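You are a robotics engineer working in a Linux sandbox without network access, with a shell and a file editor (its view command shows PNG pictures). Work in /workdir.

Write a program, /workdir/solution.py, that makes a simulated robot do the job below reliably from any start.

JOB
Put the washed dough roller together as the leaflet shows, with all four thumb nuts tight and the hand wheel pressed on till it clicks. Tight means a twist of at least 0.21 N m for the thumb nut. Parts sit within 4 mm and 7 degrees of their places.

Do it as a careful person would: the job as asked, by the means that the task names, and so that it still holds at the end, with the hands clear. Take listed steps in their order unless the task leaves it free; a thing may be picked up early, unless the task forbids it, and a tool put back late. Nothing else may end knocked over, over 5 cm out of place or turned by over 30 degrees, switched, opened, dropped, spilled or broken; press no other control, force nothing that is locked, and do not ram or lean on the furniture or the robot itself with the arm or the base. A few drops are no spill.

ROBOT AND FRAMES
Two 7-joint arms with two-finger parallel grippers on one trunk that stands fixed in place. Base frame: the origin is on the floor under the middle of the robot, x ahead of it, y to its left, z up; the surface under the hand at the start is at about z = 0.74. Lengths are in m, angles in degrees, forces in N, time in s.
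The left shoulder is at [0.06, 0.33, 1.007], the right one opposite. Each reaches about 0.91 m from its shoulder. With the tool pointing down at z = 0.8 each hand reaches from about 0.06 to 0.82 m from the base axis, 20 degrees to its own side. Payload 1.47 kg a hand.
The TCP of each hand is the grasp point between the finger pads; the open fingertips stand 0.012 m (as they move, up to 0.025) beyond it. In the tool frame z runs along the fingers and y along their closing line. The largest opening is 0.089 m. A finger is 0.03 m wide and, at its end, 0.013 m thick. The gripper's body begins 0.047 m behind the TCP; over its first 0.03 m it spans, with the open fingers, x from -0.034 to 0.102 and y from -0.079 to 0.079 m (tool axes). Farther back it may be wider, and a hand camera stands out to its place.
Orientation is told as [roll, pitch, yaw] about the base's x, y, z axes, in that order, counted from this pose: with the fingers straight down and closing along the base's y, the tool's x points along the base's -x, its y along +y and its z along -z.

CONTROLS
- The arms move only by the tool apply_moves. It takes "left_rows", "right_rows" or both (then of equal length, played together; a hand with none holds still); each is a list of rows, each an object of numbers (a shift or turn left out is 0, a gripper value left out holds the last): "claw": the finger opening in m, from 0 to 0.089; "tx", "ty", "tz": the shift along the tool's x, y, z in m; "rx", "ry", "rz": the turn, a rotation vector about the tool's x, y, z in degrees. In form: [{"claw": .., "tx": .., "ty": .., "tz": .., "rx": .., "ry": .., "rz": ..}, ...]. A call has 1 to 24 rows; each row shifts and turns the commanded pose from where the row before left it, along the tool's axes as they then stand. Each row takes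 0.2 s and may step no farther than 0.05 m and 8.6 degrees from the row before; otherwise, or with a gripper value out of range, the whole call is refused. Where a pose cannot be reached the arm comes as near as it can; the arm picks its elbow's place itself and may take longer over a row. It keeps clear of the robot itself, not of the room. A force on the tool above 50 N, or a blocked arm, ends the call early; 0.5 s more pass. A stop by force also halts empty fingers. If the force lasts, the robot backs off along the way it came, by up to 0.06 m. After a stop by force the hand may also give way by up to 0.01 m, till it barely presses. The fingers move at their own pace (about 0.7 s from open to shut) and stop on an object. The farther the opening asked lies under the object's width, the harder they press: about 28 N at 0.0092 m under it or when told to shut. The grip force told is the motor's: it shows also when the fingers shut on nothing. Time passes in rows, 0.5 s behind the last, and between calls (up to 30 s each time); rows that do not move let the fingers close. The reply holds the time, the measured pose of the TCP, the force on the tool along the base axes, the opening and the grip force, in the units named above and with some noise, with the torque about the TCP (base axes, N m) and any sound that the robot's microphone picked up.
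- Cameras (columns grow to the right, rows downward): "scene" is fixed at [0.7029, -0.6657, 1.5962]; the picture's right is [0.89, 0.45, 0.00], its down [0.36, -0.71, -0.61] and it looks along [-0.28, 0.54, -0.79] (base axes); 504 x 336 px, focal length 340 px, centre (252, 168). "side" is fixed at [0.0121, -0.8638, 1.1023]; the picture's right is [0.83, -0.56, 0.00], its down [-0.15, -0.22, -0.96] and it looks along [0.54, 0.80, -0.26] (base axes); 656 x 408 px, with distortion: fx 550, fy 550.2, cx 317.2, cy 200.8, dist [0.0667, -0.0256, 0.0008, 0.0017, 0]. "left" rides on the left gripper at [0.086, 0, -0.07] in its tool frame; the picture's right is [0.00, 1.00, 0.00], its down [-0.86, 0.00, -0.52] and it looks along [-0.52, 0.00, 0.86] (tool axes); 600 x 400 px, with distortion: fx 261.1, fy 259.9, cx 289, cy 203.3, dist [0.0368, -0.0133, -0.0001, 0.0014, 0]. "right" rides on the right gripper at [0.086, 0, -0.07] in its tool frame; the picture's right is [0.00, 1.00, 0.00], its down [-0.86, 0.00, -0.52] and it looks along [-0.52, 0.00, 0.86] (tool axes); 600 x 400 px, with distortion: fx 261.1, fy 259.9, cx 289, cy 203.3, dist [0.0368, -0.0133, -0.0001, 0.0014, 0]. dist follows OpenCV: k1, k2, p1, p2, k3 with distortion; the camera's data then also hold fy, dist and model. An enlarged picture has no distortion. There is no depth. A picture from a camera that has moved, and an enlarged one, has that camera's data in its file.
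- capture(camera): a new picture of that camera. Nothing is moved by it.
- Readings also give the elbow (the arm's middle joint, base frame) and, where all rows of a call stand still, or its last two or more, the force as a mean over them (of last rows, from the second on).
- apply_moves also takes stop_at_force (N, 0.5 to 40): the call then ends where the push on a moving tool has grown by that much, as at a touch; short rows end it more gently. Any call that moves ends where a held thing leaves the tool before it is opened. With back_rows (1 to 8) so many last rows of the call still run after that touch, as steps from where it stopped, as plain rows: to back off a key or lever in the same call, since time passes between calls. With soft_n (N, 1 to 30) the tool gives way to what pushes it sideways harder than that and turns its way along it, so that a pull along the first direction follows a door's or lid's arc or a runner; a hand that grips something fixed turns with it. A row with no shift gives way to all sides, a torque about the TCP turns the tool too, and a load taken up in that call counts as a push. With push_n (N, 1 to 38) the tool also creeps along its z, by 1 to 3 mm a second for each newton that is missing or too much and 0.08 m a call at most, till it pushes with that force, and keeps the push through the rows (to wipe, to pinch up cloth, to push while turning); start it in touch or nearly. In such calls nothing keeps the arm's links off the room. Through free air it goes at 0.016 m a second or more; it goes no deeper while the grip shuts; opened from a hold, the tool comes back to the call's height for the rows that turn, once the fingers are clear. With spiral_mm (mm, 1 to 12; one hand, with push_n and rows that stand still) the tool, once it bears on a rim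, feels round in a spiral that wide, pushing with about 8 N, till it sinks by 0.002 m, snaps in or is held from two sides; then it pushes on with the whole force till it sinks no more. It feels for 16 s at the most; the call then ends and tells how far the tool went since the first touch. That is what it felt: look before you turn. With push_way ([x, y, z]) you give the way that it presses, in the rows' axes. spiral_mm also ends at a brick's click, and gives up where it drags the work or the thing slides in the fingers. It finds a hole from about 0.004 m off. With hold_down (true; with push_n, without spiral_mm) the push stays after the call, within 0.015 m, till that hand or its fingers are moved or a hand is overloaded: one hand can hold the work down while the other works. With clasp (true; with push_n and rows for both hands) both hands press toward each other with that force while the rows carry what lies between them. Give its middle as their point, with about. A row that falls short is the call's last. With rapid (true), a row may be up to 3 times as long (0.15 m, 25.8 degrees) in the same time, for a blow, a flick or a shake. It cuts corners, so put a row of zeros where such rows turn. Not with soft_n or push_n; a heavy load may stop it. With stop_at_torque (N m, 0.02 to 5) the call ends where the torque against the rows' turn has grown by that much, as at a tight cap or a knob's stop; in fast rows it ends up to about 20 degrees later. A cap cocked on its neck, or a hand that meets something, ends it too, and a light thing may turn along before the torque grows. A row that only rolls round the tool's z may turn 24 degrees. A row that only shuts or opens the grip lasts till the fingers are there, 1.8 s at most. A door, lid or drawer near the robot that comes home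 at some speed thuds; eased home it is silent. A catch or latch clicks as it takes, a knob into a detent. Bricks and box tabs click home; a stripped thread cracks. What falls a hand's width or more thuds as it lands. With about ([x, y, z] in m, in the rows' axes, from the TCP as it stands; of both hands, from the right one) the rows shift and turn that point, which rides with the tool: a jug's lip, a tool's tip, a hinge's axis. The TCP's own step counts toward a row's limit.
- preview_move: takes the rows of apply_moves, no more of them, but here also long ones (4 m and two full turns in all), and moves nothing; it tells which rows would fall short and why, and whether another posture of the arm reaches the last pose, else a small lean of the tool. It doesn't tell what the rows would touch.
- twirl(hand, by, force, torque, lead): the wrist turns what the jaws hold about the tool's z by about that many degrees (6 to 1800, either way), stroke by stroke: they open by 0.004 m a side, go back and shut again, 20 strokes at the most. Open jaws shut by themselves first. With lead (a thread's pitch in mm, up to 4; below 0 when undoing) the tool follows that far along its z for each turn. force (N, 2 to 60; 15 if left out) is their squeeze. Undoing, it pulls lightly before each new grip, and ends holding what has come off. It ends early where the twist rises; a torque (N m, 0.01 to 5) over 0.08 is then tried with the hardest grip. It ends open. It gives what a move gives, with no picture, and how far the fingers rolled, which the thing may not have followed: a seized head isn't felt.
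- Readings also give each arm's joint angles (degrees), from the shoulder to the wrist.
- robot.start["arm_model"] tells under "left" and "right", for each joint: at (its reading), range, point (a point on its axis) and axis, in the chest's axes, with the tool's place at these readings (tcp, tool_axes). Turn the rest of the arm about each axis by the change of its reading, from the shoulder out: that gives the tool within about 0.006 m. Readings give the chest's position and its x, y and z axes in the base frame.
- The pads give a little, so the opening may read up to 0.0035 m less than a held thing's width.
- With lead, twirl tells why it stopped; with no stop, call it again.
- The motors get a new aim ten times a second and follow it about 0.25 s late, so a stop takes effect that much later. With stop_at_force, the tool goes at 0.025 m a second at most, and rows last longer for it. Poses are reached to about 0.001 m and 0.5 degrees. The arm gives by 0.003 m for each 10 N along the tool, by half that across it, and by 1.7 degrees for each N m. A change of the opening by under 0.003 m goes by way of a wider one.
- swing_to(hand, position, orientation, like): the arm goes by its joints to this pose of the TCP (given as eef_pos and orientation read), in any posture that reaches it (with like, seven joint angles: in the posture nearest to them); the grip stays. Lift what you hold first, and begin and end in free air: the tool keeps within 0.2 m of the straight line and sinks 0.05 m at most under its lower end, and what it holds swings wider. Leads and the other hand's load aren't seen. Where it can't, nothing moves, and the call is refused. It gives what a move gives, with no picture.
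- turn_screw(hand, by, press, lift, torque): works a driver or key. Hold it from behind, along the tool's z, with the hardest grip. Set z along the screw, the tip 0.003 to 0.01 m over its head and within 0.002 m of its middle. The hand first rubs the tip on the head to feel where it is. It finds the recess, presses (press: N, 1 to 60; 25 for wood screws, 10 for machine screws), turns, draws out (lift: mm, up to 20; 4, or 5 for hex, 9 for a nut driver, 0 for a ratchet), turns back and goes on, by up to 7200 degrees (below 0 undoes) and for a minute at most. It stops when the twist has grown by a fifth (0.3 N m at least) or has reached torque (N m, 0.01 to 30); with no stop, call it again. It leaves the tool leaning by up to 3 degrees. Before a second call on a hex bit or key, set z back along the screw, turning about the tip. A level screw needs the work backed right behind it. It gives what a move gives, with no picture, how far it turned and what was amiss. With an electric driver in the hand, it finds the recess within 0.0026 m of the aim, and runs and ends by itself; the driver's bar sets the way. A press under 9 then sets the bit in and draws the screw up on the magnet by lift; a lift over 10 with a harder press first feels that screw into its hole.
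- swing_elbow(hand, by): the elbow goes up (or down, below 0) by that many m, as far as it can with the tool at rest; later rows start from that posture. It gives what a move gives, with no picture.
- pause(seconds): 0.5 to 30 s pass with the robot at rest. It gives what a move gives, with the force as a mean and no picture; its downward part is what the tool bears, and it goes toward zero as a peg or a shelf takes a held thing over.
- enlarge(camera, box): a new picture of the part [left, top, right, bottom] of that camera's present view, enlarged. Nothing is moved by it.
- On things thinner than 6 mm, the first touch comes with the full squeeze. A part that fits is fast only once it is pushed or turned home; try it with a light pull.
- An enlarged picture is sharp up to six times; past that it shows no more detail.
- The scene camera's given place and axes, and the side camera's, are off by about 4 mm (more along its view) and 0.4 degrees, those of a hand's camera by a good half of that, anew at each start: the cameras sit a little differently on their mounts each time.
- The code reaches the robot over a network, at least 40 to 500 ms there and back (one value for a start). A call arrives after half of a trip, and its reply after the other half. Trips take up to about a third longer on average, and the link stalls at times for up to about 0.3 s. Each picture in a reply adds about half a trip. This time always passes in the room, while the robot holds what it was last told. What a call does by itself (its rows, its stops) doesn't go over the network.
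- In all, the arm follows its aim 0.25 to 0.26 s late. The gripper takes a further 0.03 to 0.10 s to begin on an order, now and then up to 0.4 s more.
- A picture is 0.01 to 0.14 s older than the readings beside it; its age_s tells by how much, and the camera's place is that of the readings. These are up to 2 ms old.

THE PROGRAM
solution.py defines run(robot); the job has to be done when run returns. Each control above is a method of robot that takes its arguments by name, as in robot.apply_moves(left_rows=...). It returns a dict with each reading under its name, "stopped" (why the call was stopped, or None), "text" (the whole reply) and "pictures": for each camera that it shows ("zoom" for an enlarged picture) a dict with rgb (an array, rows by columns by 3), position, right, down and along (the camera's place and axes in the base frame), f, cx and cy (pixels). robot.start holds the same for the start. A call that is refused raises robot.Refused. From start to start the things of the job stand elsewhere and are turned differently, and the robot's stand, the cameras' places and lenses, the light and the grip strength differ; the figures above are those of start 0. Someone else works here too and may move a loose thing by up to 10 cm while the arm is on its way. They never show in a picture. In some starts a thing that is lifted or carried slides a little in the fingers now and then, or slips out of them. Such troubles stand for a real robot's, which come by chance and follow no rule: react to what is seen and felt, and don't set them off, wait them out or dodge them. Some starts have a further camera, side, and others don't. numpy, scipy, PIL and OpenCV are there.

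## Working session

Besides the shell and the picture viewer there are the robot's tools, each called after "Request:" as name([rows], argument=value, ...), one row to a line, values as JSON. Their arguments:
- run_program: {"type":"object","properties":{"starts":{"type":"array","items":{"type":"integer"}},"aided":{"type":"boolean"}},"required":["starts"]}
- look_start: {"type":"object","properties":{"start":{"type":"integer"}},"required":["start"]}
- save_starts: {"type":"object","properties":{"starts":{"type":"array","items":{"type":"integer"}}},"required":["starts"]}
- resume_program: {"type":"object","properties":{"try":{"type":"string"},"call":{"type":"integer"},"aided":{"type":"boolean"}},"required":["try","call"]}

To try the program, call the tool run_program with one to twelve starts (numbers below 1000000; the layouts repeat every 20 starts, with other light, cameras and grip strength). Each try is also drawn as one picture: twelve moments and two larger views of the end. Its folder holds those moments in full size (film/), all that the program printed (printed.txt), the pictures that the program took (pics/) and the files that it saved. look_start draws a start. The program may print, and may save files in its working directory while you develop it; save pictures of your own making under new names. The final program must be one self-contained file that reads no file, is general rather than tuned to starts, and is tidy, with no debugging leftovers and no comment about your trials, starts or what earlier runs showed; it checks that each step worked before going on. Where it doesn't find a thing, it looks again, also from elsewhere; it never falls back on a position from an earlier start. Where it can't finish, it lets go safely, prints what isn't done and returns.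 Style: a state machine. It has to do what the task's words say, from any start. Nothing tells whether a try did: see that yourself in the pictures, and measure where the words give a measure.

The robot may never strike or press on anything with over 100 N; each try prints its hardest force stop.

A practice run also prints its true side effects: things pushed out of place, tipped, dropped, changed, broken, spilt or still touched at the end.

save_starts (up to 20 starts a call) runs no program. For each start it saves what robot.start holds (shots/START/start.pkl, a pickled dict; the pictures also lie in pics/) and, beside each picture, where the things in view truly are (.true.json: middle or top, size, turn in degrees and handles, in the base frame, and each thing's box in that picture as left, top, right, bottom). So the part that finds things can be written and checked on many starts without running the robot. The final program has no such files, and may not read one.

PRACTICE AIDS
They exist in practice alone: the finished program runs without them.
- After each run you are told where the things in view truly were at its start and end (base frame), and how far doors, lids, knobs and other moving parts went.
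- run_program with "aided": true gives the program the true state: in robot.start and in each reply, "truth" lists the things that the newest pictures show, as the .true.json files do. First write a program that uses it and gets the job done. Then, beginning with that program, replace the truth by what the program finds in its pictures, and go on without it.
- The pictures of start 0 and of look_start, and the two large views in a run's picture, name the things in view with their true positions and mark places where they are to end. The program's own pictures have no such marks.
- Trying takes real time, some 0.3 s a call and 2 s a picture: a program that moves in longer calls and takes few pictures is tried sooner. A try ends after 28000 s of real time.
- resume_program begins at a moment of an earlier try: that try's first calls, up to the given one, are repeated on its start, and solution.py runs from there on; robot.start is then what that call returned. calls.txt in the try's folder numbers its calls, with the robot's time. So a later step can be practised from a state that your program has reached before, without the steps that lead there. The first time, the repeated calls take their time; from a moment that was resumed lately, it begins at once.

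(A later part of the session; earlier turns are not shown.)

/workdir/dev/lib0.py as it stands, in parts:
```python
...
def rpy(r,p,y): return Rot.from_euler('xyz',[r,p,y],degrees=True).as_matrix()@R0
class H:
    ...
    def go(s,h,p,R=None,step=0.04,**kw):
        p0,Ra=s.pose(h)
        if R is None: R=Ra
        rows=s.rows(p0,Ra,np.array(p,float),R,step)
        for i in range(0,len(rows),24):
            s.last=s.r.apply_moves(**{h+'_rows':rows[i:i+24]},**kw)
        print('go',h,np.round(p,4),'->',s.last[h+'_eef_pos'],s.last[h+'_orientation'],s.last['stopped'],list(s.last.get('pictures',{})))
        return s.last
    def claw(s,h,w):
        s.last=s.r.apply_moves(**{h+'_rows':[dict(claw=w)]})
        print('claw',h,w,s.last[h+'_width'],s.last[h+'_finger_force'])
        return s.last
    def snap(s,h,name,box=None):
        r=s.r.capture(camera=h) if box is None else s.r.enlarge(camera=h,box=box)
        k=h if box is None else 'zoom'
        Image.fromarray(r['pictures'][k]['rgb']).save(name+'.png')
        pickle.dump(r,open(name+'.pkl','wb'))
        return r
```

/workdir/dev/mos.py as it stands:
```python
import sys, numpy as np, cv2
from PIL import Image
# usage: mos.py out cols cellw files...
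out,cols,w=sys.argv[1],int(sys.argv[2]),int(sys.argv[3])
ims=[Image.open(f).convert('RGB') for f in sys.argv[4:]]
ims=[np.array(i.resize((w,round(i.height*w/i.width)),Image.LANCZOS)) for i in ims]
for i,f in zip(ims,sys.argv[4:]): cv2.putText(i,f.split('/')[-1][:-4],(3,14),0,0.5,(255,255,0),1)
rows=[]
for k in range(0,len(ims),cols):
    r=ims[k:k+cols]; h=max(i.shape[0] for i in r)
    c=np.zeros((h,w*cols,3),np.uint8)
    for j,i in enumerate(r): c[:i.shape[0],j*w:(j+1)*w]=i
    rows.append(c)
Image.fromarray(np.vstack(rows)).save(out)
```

View /workdir/dev/v.png

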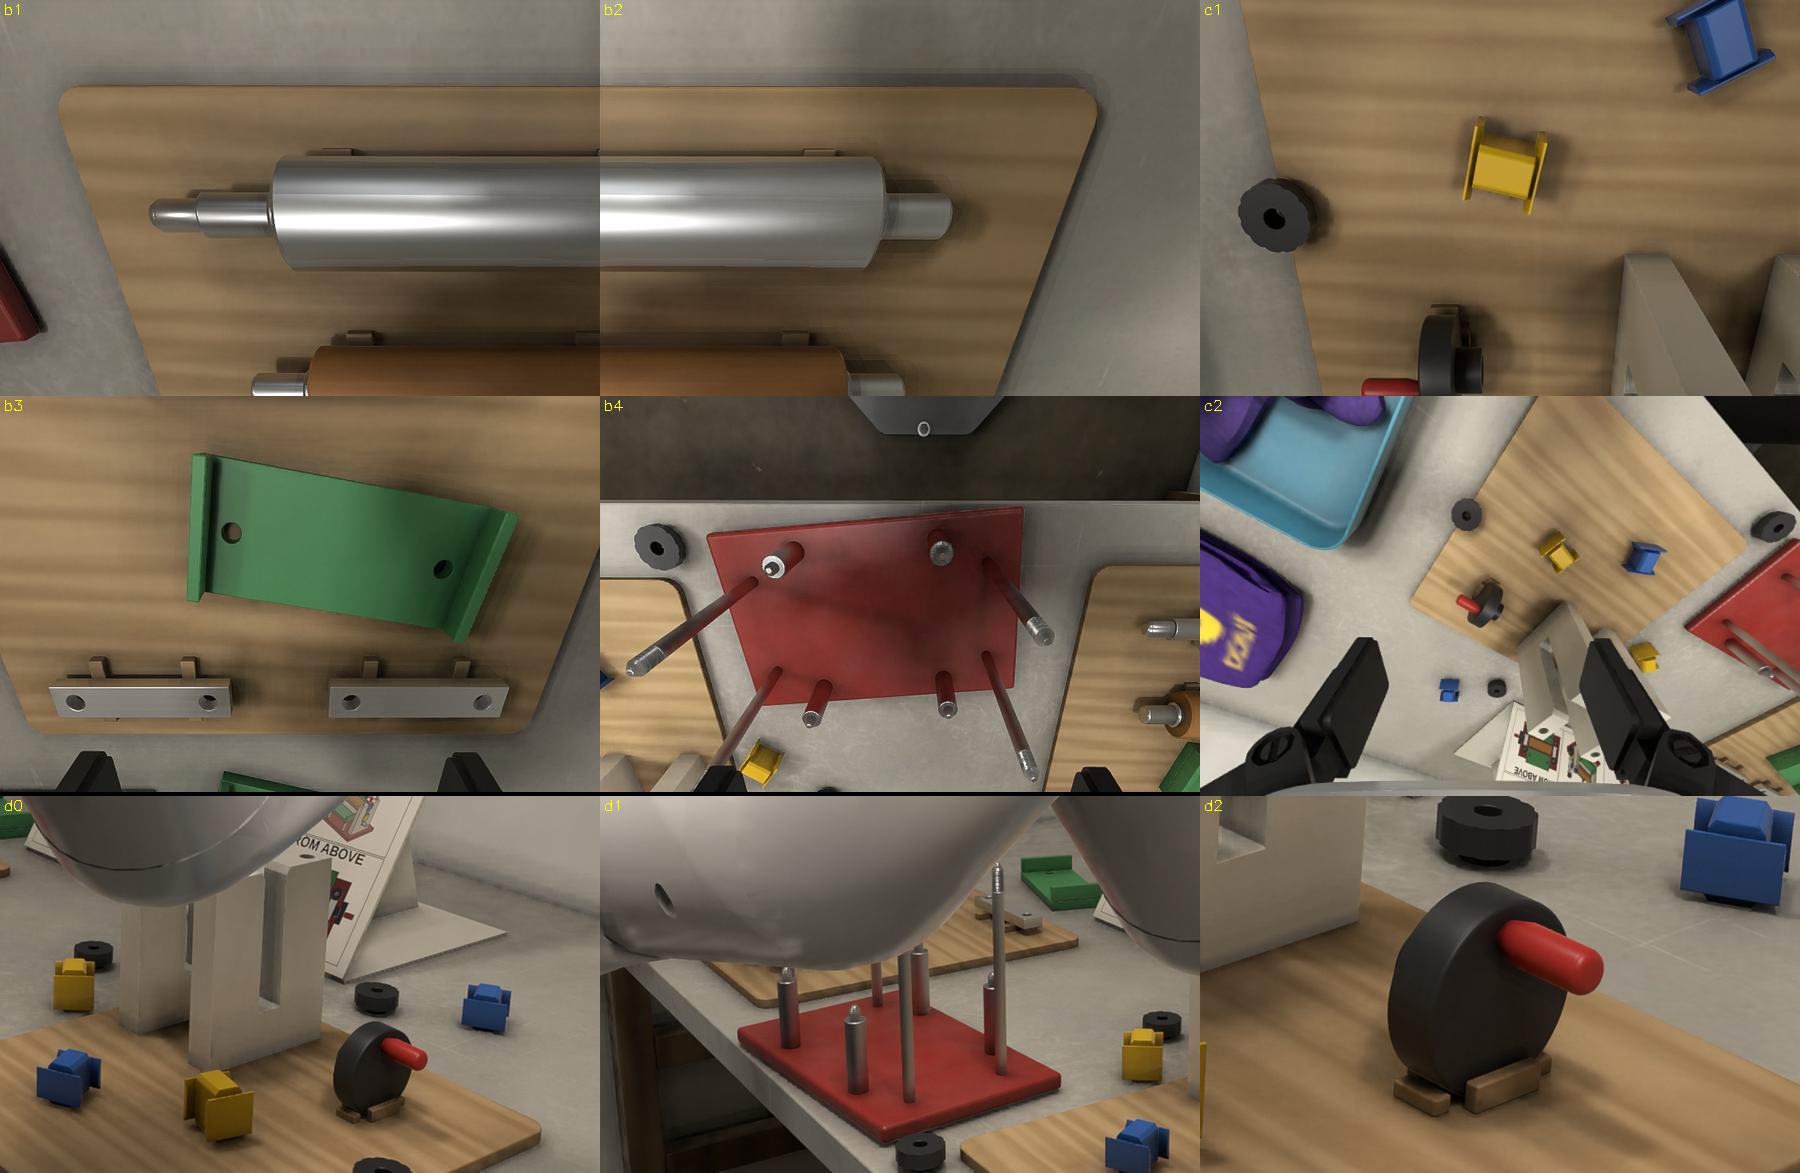

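```bash
cd /workdir; head -14 runs/005_start0/printed.txt | cut -c1-110; cat dev/lib0.py > solution.py; cat >> solution.py <<'E'
def proj(c,P):
    d=np.array(P)-c['position']; x=d@c['right']/(d@c['along']); y=d@c['down']/(d@c['along'])
    return c['cx']+c['f']*x, c['cy']+c['f']*y
def run(robot):
    h=H(robot)
    P=[0.37,-0.34,0.96]
    c=robot.start['pictures']['side']
    u,v=proj(c,[0.37,-0.34,1.02])
    box=[int(u-135),int(v-84),int(u+135),int(v+84)]
    def show(t): print(t,h.last['time_s'],h.last['right_eef_pos'],h.last['right_orientation'])
    h.go('right',P,rpy(0,0,-34.5)); show('go')
    for i in range(3):
        h.last=robot.pause(seconds=0.5); show('pause')
    h.snap('side','g_side',box)
    h.go('right',P,rpy(0,0,-124.5))
    for w in (0.089,0.058,0.03,0.0):
        h.claw('right',w); show('claw')
        h.snap('side',f'g_face{int(w*1000)}',box)
        h.snap('right',f'f{int(w*1000)}')
    h.go('right',P,rpy(0,0,-214.5)); show('')
    h.last=robot.pause(seconds=0.5); show('pause')
    h.snap('side','g_side2',box)
    h.snap('side','g_all',[int(u-200),0,int(u+200),250])
E
```

```text
[183, -21, 453, 146]
go right [ 0.37 -0.34  1.03] -> [0.3704, -0.3399, 1.0299] [0.1, -0.1, -34.5] None []
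go 1.8 [0.3704, -0.3399, 1.0299] [0.1, -0.1, -34.5] [-0.1, 0.0, 0.4] [48.6, -44.2, -36.5, 135.4, -24.7, 83.2, 
pause 3.0 [0.3704, -0.3399, 1.0299] [-0.1, 0.0, -34.5] [-0.3, -0.1, -0.2] [48.7, -44.0, -36.5, 135.2, -24.7, 8
pause 4.3 [0.3704, -0.3399, 1.0299] [-0.1, 0.0, -34.5] [-1.0, 0.7, 0.4] [48.7, -44.0, -36.5, 135.2, -24.7, 83.
pause 5.6 [0.3704, -0.3399, 1.0299] [-0.1, 0.0, -34.5] [-0.7, 1.1, -0.2] [48.7, -44.0, -36.5, 135.2, -24.7, 83
zero 6.5 [0.3704, -0.3399, 1.0299] [-0.1, 0.0, -34.5] [-0.6, 0.0, -0.3] [48.7, -44.0, -36.5, 135.2, -24.7, 83.
zero 7.5 [0.3704, -0.3399, 1.0299] [-0.1, 0.0, -34.5] [-0.3, -0.5, 0.3] [48.7, -44.0, -36.5, 135.2, -24.7, 83.
zero 8.5 [0.3704, -0.3399, 1.0299] [-0.1, 0.0, -34.5] [0.2, -0.8, 0.3] [48.7, -44.0, -36.5, 135.2, -24.7, 83.3
tx 0.0005 9.5 [0.3704, -0.3399, 1.0299] [-0.1, 0.0, -34.5] [-0.3, -0.5, 0.0] [48.7, -44.0, -36.5, 135.2, -24.7
tx 0.0005 10.4 [0.3687, -0.3394, 1.0299] [-0.1, 0.0, -34.5] [0.1, 0.5, -0.6] [48.6, -44.3, -36.3, 135.5, -24.6
tx 0.0005 11.4 [0.3688, -0.3394, 1.0299] [-0.1, 0.0, -34.5] [0.2, -0.2, 0.1] [48.6, -44.3, -36.3, 135.4, -24.6
tx -0.0005 12.4 [0.3688, -0.3394, 1.0299] [-0.1, 0.0, -34.5] [-0.5, 1.0, -0.4] [48.6, -44.3, -36.3, 135.4, -24
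tx -0.0005 13.3 [0.3688, -0.3394, 1.0299] [-0.1, 0.0, -34.5] [0.5, 0.3, 0.1] [48.6, -44.3, -36.3, 135.4, -24.6
```

Request:
run_program(starts=[0])

```text
start 0: the program ran to its end; ended at 25 s after 22 calls; force stops 0; side effects: none; picture: runs/006_start0/film.png
truly, at the start (base frame, m): roller base middle [0.379, -0.058, 0.821], turned 95.0 degrees; steel roller middle [0.381, 0.25, 0.769], turned -180.0 degrees; wooden roller middle [0.456, 0.26, 0.769], turned -180.0 degrees; side frame middle [0.56, -0.24, 0.81], turned -90.0 degrees; gap block middle [0.469, -0.375, 0.765], turned -102.0 degrees; top block middle [0.732, -0.353, 0.753], turned -149.0 degrees; top bar middle [0.615, 0.335, 0.761], turned -180.0 degrees; feed table middle [0.734, 0.276, 0.753], turned 73.0 degrees; side frame middle [0.56, -0.31, 0.81], turned -90.0 degrees; gap block middle [0.518, -0.172, 0.756], turned 53.0 degrees; top block middle [0.424, -0.296, 0.762], turned 27.0 degrees; top bar middle [0.615, 0.185, 0.761], turned -180.0 degrees; feed table middle [0.537, 0.288, 0.762], turned -99.0 degrees; hand wheel middle [0.561, -0.412, 0.775], turned 178.0 degrees; thumb nut middle [0.69, -0.294, 0.747], turned -169.0 degrees; thumb nut middle [0.575, -0.117, 0.747], turned -59.0 degrees
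truly, at the end (base frame, m): roller base middle [0.379, -0.058, 0.821], turned 95.0 degrees; steel roller middle [0.381, 0.25, 0.769], turned -180.0 degrees; wooden roller middle [0.456, 0.26, 0.769], turned -180.0 degrees; side frame middle [0.56, -0.24, 0.81], turned -90.0 degrees; gap block middle [0.469, -0.375, 0.765], turned -102.0 degrees; top block middle [0.732, -0.353, 0.753], turned -149.0 degrees; top bar middle [0.615, 0.335, 0.761], turned -180.0 degrees; feed table middle [0.734, 0.276, 0.753], turned 73.0 degrees; side frame middle [0.56, -0.31, 0.81], turned -90.0 degrees; gap block middle [0.518, -0.172, 0.756], turned 53.0 degrees; top block middle [0.424, -0.296, 0.762], turned 27.0 degrees; top bar middle [0.615, 0.185, 0.761], turned -180.0 degrees; feed table middle [0.537, 0.288, 0.762], turned -99.0 degrees; hand wheel middle [0.561, -0.412, 0.775], turned 178.0 degrees; thumb nut middle [0.69, -0.294, 0.747], turned -169.0 degrees; thumb nut middle [0.575, -0.117, 0.747], turned -59.0 degrees
go right [ 0.37 -0.34  0.96] -> [0.3702, -0.3393, 0.9599] [-0.1, -0.3, -34.5] None []
go 1.8 [0.3702, -0.3393, 0.9599] [-0.1, -0.3, -34.5]
pause 3.0 [0.3705, -0.3393, 0.9601] [-0.2, -0.2, -34.4]
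pause 4.3 [0.3705, -0.3393, 0.9601] [-0.2, -0.2, -34.4]
pause 5.5 [0.3705, -0.3393, 0.9601] [-0.2, -0.2, -34.4]
go right [ 0.37 -0.34  0.96] -> [0.3693, -0.3416, 0.9597] [-0.1, 0.0, -124.5] None []
claw right 0.089 0.0889 0.1
claw 10.3 [0.3694, -0.3416, 0.9599] [-0.1, 0.0, -124.4]
claw right 0.058 0.0579 0.0
claw 13.1 [0.3694, -0.3416, 0.9599] [-0.1, 0.0, -124.4]
claw right 0.03 0.0301 0.0
claw 15.7 [0.3694, -0.3416, 0.9599] [-0.1, 0.0, -124.4]
claw right 0.0 0.0 22.9
claw 18.3 [0.3694, -0.3416, 0.9599] [-0.1, 0.0, -124.4]
go right [ 0.37 -0.34  0.96] -> [0.3699, -0.3395, 0.96] [-0.2, -0.1, 145.2] None []
 22.8 [0.3699, -0.3395, 0.96] [-0.2, -0.1, 145.2]
pause 24.1 [0.3699, -0.3396, 0.96] [-0.2, -0.1, 145.3]
```

```bash
cd /workdir; d=$(ls -d runs/*|tail -1); python3 dev/mos.py dev/v.png 2 656 $d/g_side.png $d/g_side2.png $d/g_face89.png $d/g_face58.png $d/g_face0.png $d/g_all.png; python3 -c "
import pickle,numpy as np
for n in ['g_side','g_side2','g_face89']:
    r=pickle.load(open('$d/'+n+'.pkl','rb')); c=r['pictures']['zoom']; P=np.array(r['right_eef_pos'])
    d=P-c['position']; z=d@c['along']
    print(n,c['f'],c['rgb'].shape,'tcp px',c['cx']+c['f']*(d@c['right'])/z,c['cy']+c['f']*(d@c['down'])/z,'mm/px',1000*z/c['f'])
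"
```

```text
Traceback (most recent call last):
  File "<string>", line 4, in <module>
    r=pickle.load(open('runs/006_start0/'+n+'.pkl','rb')); c=r['pictures']['zoom']; P=np.array(r['right_eef_pos'])
                                                                                               ~^^^^^^^^^^^^^^^^^
KeyError: 'right_eef_pos'
```

View /workdir/dev/v.png

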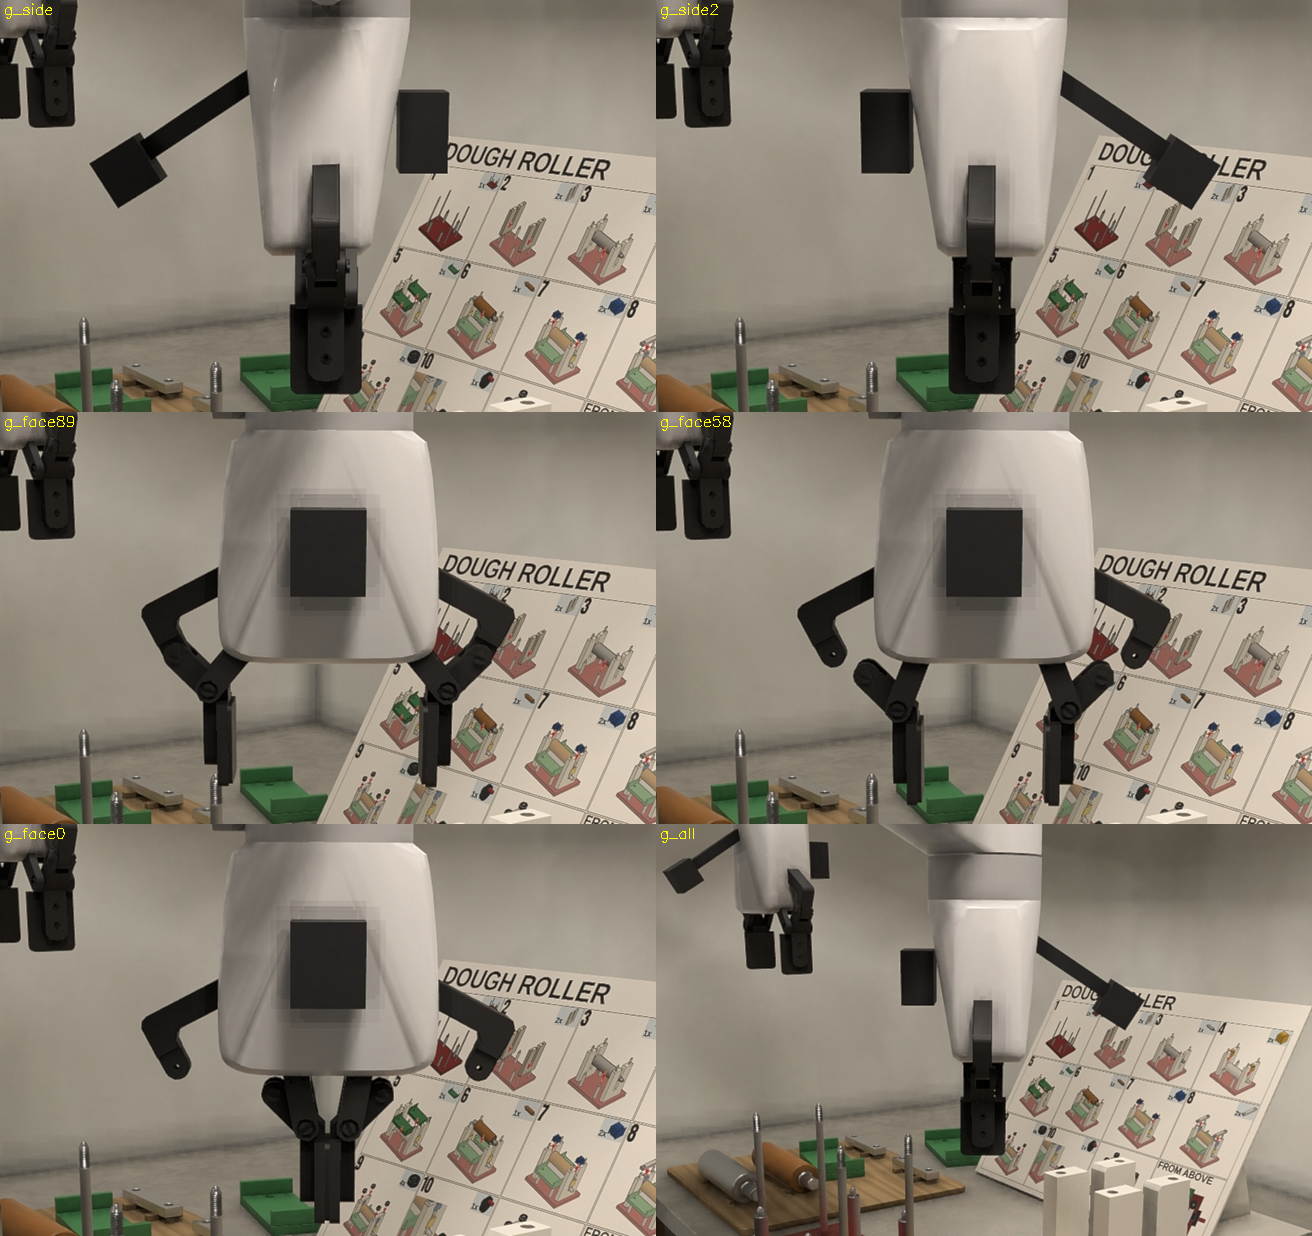

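```bash
cd /workdir
cat > dev/lib1.py <<'E'
import numpy as np, cv2, pickle
from scipy.spatial.transform import Rotation as Rot
R0=np.diag([-1.,1,-1])
def rpy(r,p,y): return Rot.from_euler('xyz',[r,p,y],degrees=True).as_matrix()@R0
class H:
    def __init__(s,robot):
        s.r=robot; s.last=robot.start; s.shots={}
        s.cmd={h:(np.array(s.last[h+'_eef_pos']),np.array(s.last[h+'_orientation'])) for h in('left','right')}
    def go(s,h,p,e,step=0.045,**kw):
        p0,e0=s.cmd[h]; p=np.array(p,float); e=np.array(e,float)
        n=max(1,int(np.ceil(max(np.linalg.norm(p-p0)/step,np.linalg.norm(e-e0)/8))))
        rows=[]
        for i in range(n):
            Ra=rpy(*(e0+(e-e0)*i/n)); Rb=rpy(*(e0+(e-e0)*(i+1)/n))
            t=Ra.T@(p-p0)/n; w=Rot.from_matrix(Ra.T@Rb).as_rotvec(degrees=True)
            rows.append({k:float(v) for k,v in zip('tx ty tz rx ry rz'.split(),[*t,*w])})
        rows+=[{},{}]
        for i in range(0,len(rows),24):
            s.last=s.r.apply_moves(**{h+'_rows':rows[i:i+24]},**kw)
        s.cmd[h]=(p,e)
        err=np.linalg.norm(np.array(s.last[h+'_eef_pos'])-p)
        if err>0.002 or s.last['stopped']: print('go',h,p,e,'->',s.last[h+'_eef_pos'],s.last[h+'_orientation'],s.last['stopped'])
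        if s.last['stopped']: s.cmd[h]=(np.array(s.last[h+'_eef_pos']),e)
        return s.last
    def claw(s,h,w):
        s.last=s.r.apply_moves(**{h+'_rows':[dict(claw=w)]})
    def snap(s,h,name,box=None):
        r=s.r.capture(camera=h) if box is None else s.r.enlarge(camera=h,box=box)
        c=r['pictures'][h if box is None else 'zoom']
        c['readings']={k:v for k,v in s.last.items() if k not in('pictures','text')}; c['cam']=h
        s.shots[name]=c
        pickle.dump(s.shots,open('shots.pkl','wb'))
        return c
    def zoom(s,h,name,c,P,k):
        d=np.array(P)-c['position']; z=d@c['along']
        H_,W=c['rgb'].shape[:2]
        u=c['cx']+c['f']*(d@c['right'])/z; v=c['cy']+c['f']*(d@c['down'])/z
        w,hh=W/k,H_/k
        u=min(max(u-w/2,0),W-w); v=min(max(v-hh/2,0),H_-hh)
        return s.snap(h,name,[int(u),int(v),int(u+w),int(v+hh)])
E
cat dev/lib1.py > solution.py; cat >> solution.py <<'E'
def run(robot):
    h=H(robot)
    side=robot.start['pictures']['side']
    for n,P in dict(frame=[.56,-.31,.81],frametop=[.56,-.31,.86],gap=[.469,-.375,.765],top=[.424,-.296,.762],wheel=[.561,-.412,.775],rodtop=[.42,-.14,.88],peg=[.34,-.11,.78]).items():
        h.zoom('side','S_'+n,side,P,4 if n=='frame' else 6)
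    h.go('right',[0.35,-0.55,1.08],[0,0,0])
    views=[([.42,.05,1.02],[0,0,0]),([.48,.25,.95],[0,0,0]),([.45,.2,.95],[0,-20,0]),([.45,.27,.95],[0,0,90]),([.45,0.0,1.02],[0,15,90]),([.42,.25,.95],[0,0,180]),([.36,.0,1.02],[0,0,180]),([.42,.15,.98],[15,0,270])]
    T=dict(steel=[.381,.17,.769],steel2=[.381,.33,.769],wood=[.456,.26,.769],table=[.537,.288,.762],bar=[.615,.185,.761],base=[.379,-.058,.80])
    for i,(p,e) in enumerate(views):
        h.go('left',p,e); c=h.snap('left',f'L{i}')
        if i in (0,4,6): h.zoom('left',f'L{i}_base',c,T['base'],1.6)
        if i in (1,3,5):
            for n in ('steel','steel2','table','bar'): h.zoom('left',f'L{i}_{n}',c,T[n],3)
    h.go('left',[.4,.4,1.05],[0,0,90])
    views=[([.48,-.35,.97],[0,0,0]),([.5,-.3,.97],[0,-20,0]),([.52,-.33,.97],[0,0,-90]),([.48,-.38,.92],[0,-25,-90]),([.45,-.33,.97],[0,0,-180]),([.5,-.33,.97],[0,15,-270])]
    T=dict(frame=[.56,-.275,.83],gap=[.469,-.375,.765],top=[.424,-.296,.762],wheel=[.561,-.412,.775])
    for i,(p,e) in enumerate(views):
        h.go('right',p,e); c=h.snap('right',f'R{i}')
        if i in (0,2,3,4):
            for n in T: h.zoom('right',f'R{i}_{n}',c,T[n],2 if n=='frame' else 6)
E
```

```text
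(no output)
```

Request:
run_program(starts=[0])

```text
start 0: the program ran to its end; ended at 70 s after 69 calls; force stops 0; side effects: none; picture: runs/007_start0/film.png
truly, at the start (base frame, m): roller base middle [0.379, -0.058, 0.821], turned 95.0 degrees; steel roller middle [0.381, 0.25, 0.769], turned -180.0 degrees; wooden roller middle [0.456, 0.26, 0.769], turned -180.0 degrees; side frame middle [0.56, -0.24, 0.81], turned -90.0 degrees; gap block middle [0.469, -0.375, 0.765], turned -102.0 degrees; top block middle [0.732, -0.353, 0.753], turned -149.0 degrees; top bar middle [0.615, 0.335, 0.761], turned -180.0 degrees; feed table middle [0.734, 0.276, 0.753], turned 73.0 degrees; side frame middle [0.56, -0.31, 0.81], turned -90.0 degrees; gap block middle [0.518, -0.172, 0.756], turned 53.0 degrees; top block middle [0.424, -0.296, 0.762], turned 27.0 degrees; top bar middle [0.615, 0.185, 0.761], turned -180.0 degrees; feed table middle [0.537, 0.288, 0.762], turned -99.0 degrees; hand wheel middle [0.561, -0.412, 0.775], turned 178.0 degrees; thumb nut middle [0.69, -0.294, 0.747], turned -169.0 degrees; thumb nut middle [0.575, -0.117, 0.747], turned -59.0 degrees
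truly, at the end (base frame, m): roller base middle [0.379, -0.058, 0.821], turned 95.0 degrees; steel roller middle [0.381, 0.25, 0.769], turned -180.0 degrees; wooden roller middle [0.456, 0.26, 0.769], turned -180.0 degrees; side frame middle [0.56, -0.24, 0.81], turned -90.0 degrees; gap block middle [0.469, -0.375, 0.765], turned -102.0 degrees; top block middle [0.732, -0.353, 0.753], turned -149.0 degrees; top bar middle [0.615, 0.335, 0.761], turned -180.0 degrees; feed table middle [0.734, 0.276, 0.753], turned 73.0 degrees; side frame middle [0.56, -0.31, 0.81], turned -90.0 degrees; gap block middle [0.518, -0.172, 0.756], turned 53.0 degrees; top block middle [0.424, -0.296, 0.762], turned 27.0 degrees; top bar middle [0.615, 0.185, 0.761], turned -180.0 degrees; feed table middle [0.537, 0.288, 0.762], turned -99.0 degrees; hand wheel middle [0.561, -0.412, 0.775], turned 178.0 degrees; thumb nut middle [0.69, -0.294, 0.747], turned -169.0 degrees; thumb nut middle [0.575, -0.117, 0.747], turned -59.0 degrees
```

```bash
cd /workdir; cat > dev/calib_try.py <<'E'
import pickle, numpy as np, cv2, sys, time
from scipy.spatial.transform import Rotation as Rot
from scipy.optimize import least_squares
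R0=np.diag([-1.,1,-1])
def rpy(r,p,y): return Rot.from_euler('xyz',[r,p,y],degrees=True).as_matrix()@R0
S=pickle.load(open('runs/007_start0/shots.pkl','rb'))
def camR(c):
    R=np.array([c['right'],c['down'],c['along']]).T; U,_,V=np.linalg.svd(R); return U@V
def norm(c,uv):
    K=np.array([[c['f'],0,c['cx']],[0,c.get('fy',c['f']),c['cy']],[0,0,1]])
    return cv2.undistortPoints(np.array(uv,float).reshape(-1,1,2)+OFF,K,np.array(c.get('dist',np.zeros(5)),float)).reshape(-1,2)
for h,pre,n in(('left','L',8),('right','R',6)):
    V=[S[f'{pre}{i}'] for i in range(n)]
    for c in V[:3]:
        Rt=rpy(*c['readings'][h+'_orientation']); 
        print(np.round(Rt.T@(c['position']-c['readings'][h+'_eef_pos']),4), np.round(Rot.from_matrix(Rt.T@camR(c)).as_euler('zyx',degrees=True),2))
    sift=cv2.SIFT_create(contrastThreshold=0.012,enable_precise_upscale=True)
    F=[sift.detectAndCompute(cv2.cvtColor(c['rgb'],cv2.COLOR_RGB2GRAY),None) for c in V]
    print([len(f[0]) for f in F])
    for OFF in (0.0,0.5):
        M=[]
        for i in range(n):
            for j in range(i):
                m=[a for a,b in cv2.BFMatcher().knnMatch(F[i][1],F[j][1],k=2) if a.distance<0.8*b.distance]
                a=norm(V[i],[F[i][0][x.queryIdx].pt for x in m]); b=norm(V[j],[F[j][0][x.trainIdx].pt for x in m])
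                M+=[(i,j,*p,1,*q,1) for p,q in zip(a,b)]
        M=np.array(M); I=M[:,0].astype(int); J=M[:,1].astype(int)
        Rs=np.array([camR(c) for c in V]); Ps=np.array([c['position'] for c in V])
        def res(x,full=False):
            R=Rs@Rot.from_rotvec(x[3:]).as_matrix(); P=Ps+Rs@x[:3]
            a=np.einsum('nij,nj->ni',R[I],M[:,2:5]); b=np.einsum('nij,nj->ni',R[J],M[:,5:8]); t=P[J]-P[I]
            nrm=np.cross(a,b); e=np.einsum('ni,ni->n',t,nrm)
            la=np.einsum('nji,nj->ni',R[I],np.cross(b,t))[:,:2]; lb=np.einsum('nji,nj->ni',R[J],np.cross(t,a))[:,:2]
            r=261*e/np.sqrt((la**2).sum(1)+(lb**2).sum(1))
            if full:
                s=np.einsum('ni,ni->n',np.cross(t,b),nrm)/(nrm**2).sum(1); return r,P[I]+a*s[:,None]
            return r
        r,X=res(np.zeros(6),True); ok=(abs(r)<6)&(X[:,2]>0.7)&(X[:,2]<1.05)
        M,I,J=M[ok],I[ok],J[ok]
        x=np.zeros(6)
        for sc in (2,0.7,0.3):
            o=least_squares(res,x,loss='cauchy',f_scale=sc,x_scale=0.001); x=o.x
        r,X=res(x,True); inl=abs(r)<0.7
        cov=np.linalg.inv(o.jac.T@o.jac)*0.25**2
        print(h,OFF,len(r),inl.sum(),'med',np.median(abs(r)).round(3),'mm',(x[:3]*1000).round(2),'deg',np.degrees(x[3:]).round(3),'sd',(np.sqrt(np.diag(cov))*1000).round(2))
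        z=X[inl,2]; print('  z hist',np.histogram(z,np.arange(0.734,0.756,0.001))[0])
E
python3 dev/calib_try.py
```

```text
[ 0.0852  0.0008 -0.0711] [ 8.983e+01 -3.114e+01 -4.000e-02]
[ 0.0849  0.0007 -0.0713] [ 8.994e+01 -3.116e+01  3.000e-02]
[ 0.0847  0.001  -0.071 ] [ 89.86 -31.03  -0.1 ]
[1155, 768, 994, 595, 1087, 581, 697, 1223]
left 0.0 826 642 med 0.243 mm [0.65 1.77 1.38] deg [-0.27   0.208 -0.088] sd [0.08 0.18 0.22 0.29 0.2  0.29]
  z hist [ 2  0  0  1  3 15 17  6  3  1  6 12  8 15 22 20 25 13  7 18  7 17]
left 0.5 830 655 med 0.246 mm [0.57 1.71 1.13] deg [-0.193  0.147 -0.104] sd [0.07 0.18 0.22 0.29 0.18 0.3 ]
  z hist [ 1  1  0  2  2 11 21  8  3  5  3 11  8 23 17 21 22 16 12 17  8 13]
[ 0.0853 -0.0008 -0.0699] [ 8.994e+01 -3.113e+01  2.000e-02]
[ 0.0854 -0.0004 -0.0693] [ 8.992e+01 -3.110e+01 -1.000e-02]
[ 0.0855  0.0007 -0.0698] [ 8.982e+01 -3.116e+01 -6.000e-02]
[1052, 1196, 927, 919, 805, 896]
right 0.0 359 224 med 0.4 mm [ 2.48  3.24 -2.38] deg [-0.037 -0.086 -0.141] sd [0.15 0.25 0.21 0.71 0.43 0.52]
  z hist [ 0  0  2  0  2  4  5  1  1  4  1  5 10  8 11 10 11  9  7  2  2  4]
right 0.5 360 228 med 0.383 mm [ 2.24  2.85 -2.27] deg [ 0.007 -0.128 -0.18 ] sd [0.14 0.26 0.21 0.72 0.42 0.5 ]
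  z hist [ 0  1  1  0  2  5  3  2  0  7  3  8  5 11 13  6 13 10  1  5  4  3]
```

```bash
cd /workdir; python3 - <<'E'
import pickle,numpy as np
from scipy.spatial.transform import Rotation as Rot
np.set_printoptions(suppress=True,precision=2,linewidth=150)
R0=np.diag([-1.,1,-1])
def rpy(r,p,y): return Rot.from_euler('xyz',[r,p,y],degrees=True).as_matrix()@R0
S=pickle.load(open('runs/007_start0/shots.pkl','rb'))
am=pickle.load(open('shots/0/start.pkl','rb'))['arm_model']
def fk(m,q):
    p=np.array(m['tcp']);R=np.array(m['tool_axes']).T
    for i in range(6,-1,-1):
        a=np.array(m['axis'][i]);Q=Rot.from_rotvec(a/np.linalg.norm(a)*np.radians(q[i]-m['at'][i])).as_matrix()
        p=Q@(p-m['point'][i])+m['point'][i];R=Q@R
    return p+[0,0,1.007],R
a=np.radians(31.1)
M=np.array([[0,1,0],[-np.cos(a),0,-np.sin(a)],[-np.sin(a),0,np.cos(a)]]).T
def show(k,c,rd,h):
    Rt=rpy(*rd[h+'_orientation']); Rc=np.array([c['right'],c['down'],c['along']]).T
    p,R=fk(am[h],rd[h+'_joint angles'])
    print(k,(c['position']-rd[h+'_eef_pos']-Rc@M.T@[.086,0,-.07])*1000,Rot.from_matrix(Rc@M.T@Rt.T).as_rotvec(degrees=True),'fk',(p-rd[h+'_eef_pos'])*1000,Rot.from_matrix(R@Rt.T).as_rotvec(degrees=True))
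for k,c in S.items():
    if len(k)==2: show(k,c,c['readings'],c['cam'])
for s in range(6):
    d=pickle.load(open(f'shots/{s}/start.pkl','rb')); am=d['arm_model']
    for h in('left','right'): show(f'{s}{h}',d['pictures'][h],d,h)
E
```

```text
L0 [0.85 0.96 1.15] [-0.05 -0.04  0.15] fk [-0.31 -0.58  0.42] [-0.07 -0.06  0.  ]
L1 [1.17 0.75 1.38] [-0.06 -0.06  0.05] fk [0.5  0.16 0.5 ] [ 0.   -0.09 -0.04]
L2 [0.81 1.24 1.21] [-0.02  0.07  0.12] fk [ 0.11  0.19 -0.18] [0.02 0.09 0.08]
L3 [0.63 1.15 1.01] [-0.02  0.03  0.07] fk [ 0.25 -0.55  0.18] [-0.05 -0.08 -0.04]
L4 [0.48 0.91 1.08] [-0.06  0.03  0.04] fk [-0.55 -0.42 -0.3 ] [-0.04  0.1  -0.12]
L5 [0.06 0.9  1.25] [-0.04  0.03  0.03] fk [-0.04  0.06  0.03] [-0.01 -0.01 -0.07]
L6 [0.23 1.1  1.29] [-0.06  0.06  0.12] fk [-0.18 -0.29  0.3 ] [-0.04 -0.05 -0.03]
L7 [0.56 0.61 1.17] [-0.06  0.06  0.06] fk [-0.37 -0.39 -0.14] [ 0.03  0.04 -0.09]
R0 [ 0.74 -0.74 -0.05] [-0.05 -0.03  0.05] fk [ 0.07 -0.54  0.27] [ 0.01  0.01 -0.09]
R1 [ 0.82 -0.33 -0.48] [-0.05 -0.    0.06] fk [-0.05  0.17 -0.25] [ 0.01  0.05 -0.06]
R2 [ 0.89 -0.63 -0.1 ] [-0.06  0.03  0.15] fk [-0.19 -0.04 -0.04] [ 0.04 -0.03  0.03]
R3 [ 1.19 -0.47 -0.1 ] [-0.09  0.06  0.07] fk [ 0.09 -0.56 -0.02] [-0.04  0.04 -0.03]
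R4 [ 1.01 -0.75  0.02] [-0.02  0.08  0.12] fk [0.11 0.22 0.46] [ 0.06 -0.04  0.02]
R5 [ 0.78 -0.57 -0.31] [-0.    0.02  0.1 ] fk [ 0.19 -0.42  0.15] [ 0.01 -0.04 -0.02]
0left [0.94 1.35 1.55] [-0.06 -0.03  0.05] fk [-0.03 -0.55  0.29] [-0.05 -0.06 -0.13]
0right [ 1.03 -0.54 -0.46] [-0.05 -0.03  0.14] fk [-0.04 -0.72 -0.4 ] [0.03 0.   0.  ]
1left [-0.42 -0.92  1.17] [-0.01  0.02  0.13] fk [0.24 0.42 0.01] [ 0.03 -0.01  0.11]
1right [-0.38  1.01  0.03] [ 0.   -0.02  0.04] fk [0.33 0.04 0.07] [-0.   -0.09 -0.04]
2left [-0.12 -0.6   1.1 ] [ 0.05  0.04 -0.01] fk [ 0.17 -0.2   0.09] [-0.04  0.01 -0.07]
2right [-0.59  0.94 -0.17] [0.06 0.01 0.05] fk [0.04 0.34 0.29] [ 0.   -0.07  0.02]
3left [1.55 0.28 1.18] [-0.11 -0.02  0.04] fk [-0.49 -0.63 -0.21] [ 0.02 -0.   -0.16]
3right [ 0.74 -1.23 -0.05] [-0.08 -0.03  0.12] fk [-0.36 -0.9  -0.23] [ 0.01  0.05 -0.09]
4left [ 1.29 -0.89  1.3 ] [ 0.03 -0.07  0.05] fk [ 0.33 -0.14  0.57] [-0.07 -0.06  0.05]
4right [-0.39 -0.79  0.22] [ 0.02 -0.08 -0.04] fk [-0.37  0.43 -0.11] [-0.01  0.    0.01]
5left [0.74 1.35 1.36] [ 0.   -0.11  0.03] fk [0.05 0.27 0.47] [-0.05 -0.02  0.04]
5right [ 1.64 -0.21 -0.02] [ 0.01 -0.12 -0.01] fk [-0.29 -0.51 -0.16] [ 0.03 -0.05 -0.06]
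```

```bash
cd /workdir
mkdir -p dev/s7; python3 - <<'E'
import pickle
from PIL import Image
S=pickle.load(open('runs/007_start0/shots.pkl','rb'))
for k,c in S.items(): Image.fromarray(c['rgb']).save(f'dev/s7/{k}.png')
E
cd dev/s7; python3 ../mos.py ../v.png 3 600 S_frame.png S_frametop.png S_gap.png S_top.png S_rodtop.png S_peg.png R0_gap.png R3_gap.png R3_top.png R2_top.png R0_wheel.png R2_wheel.png
```

```text
(no output)
```

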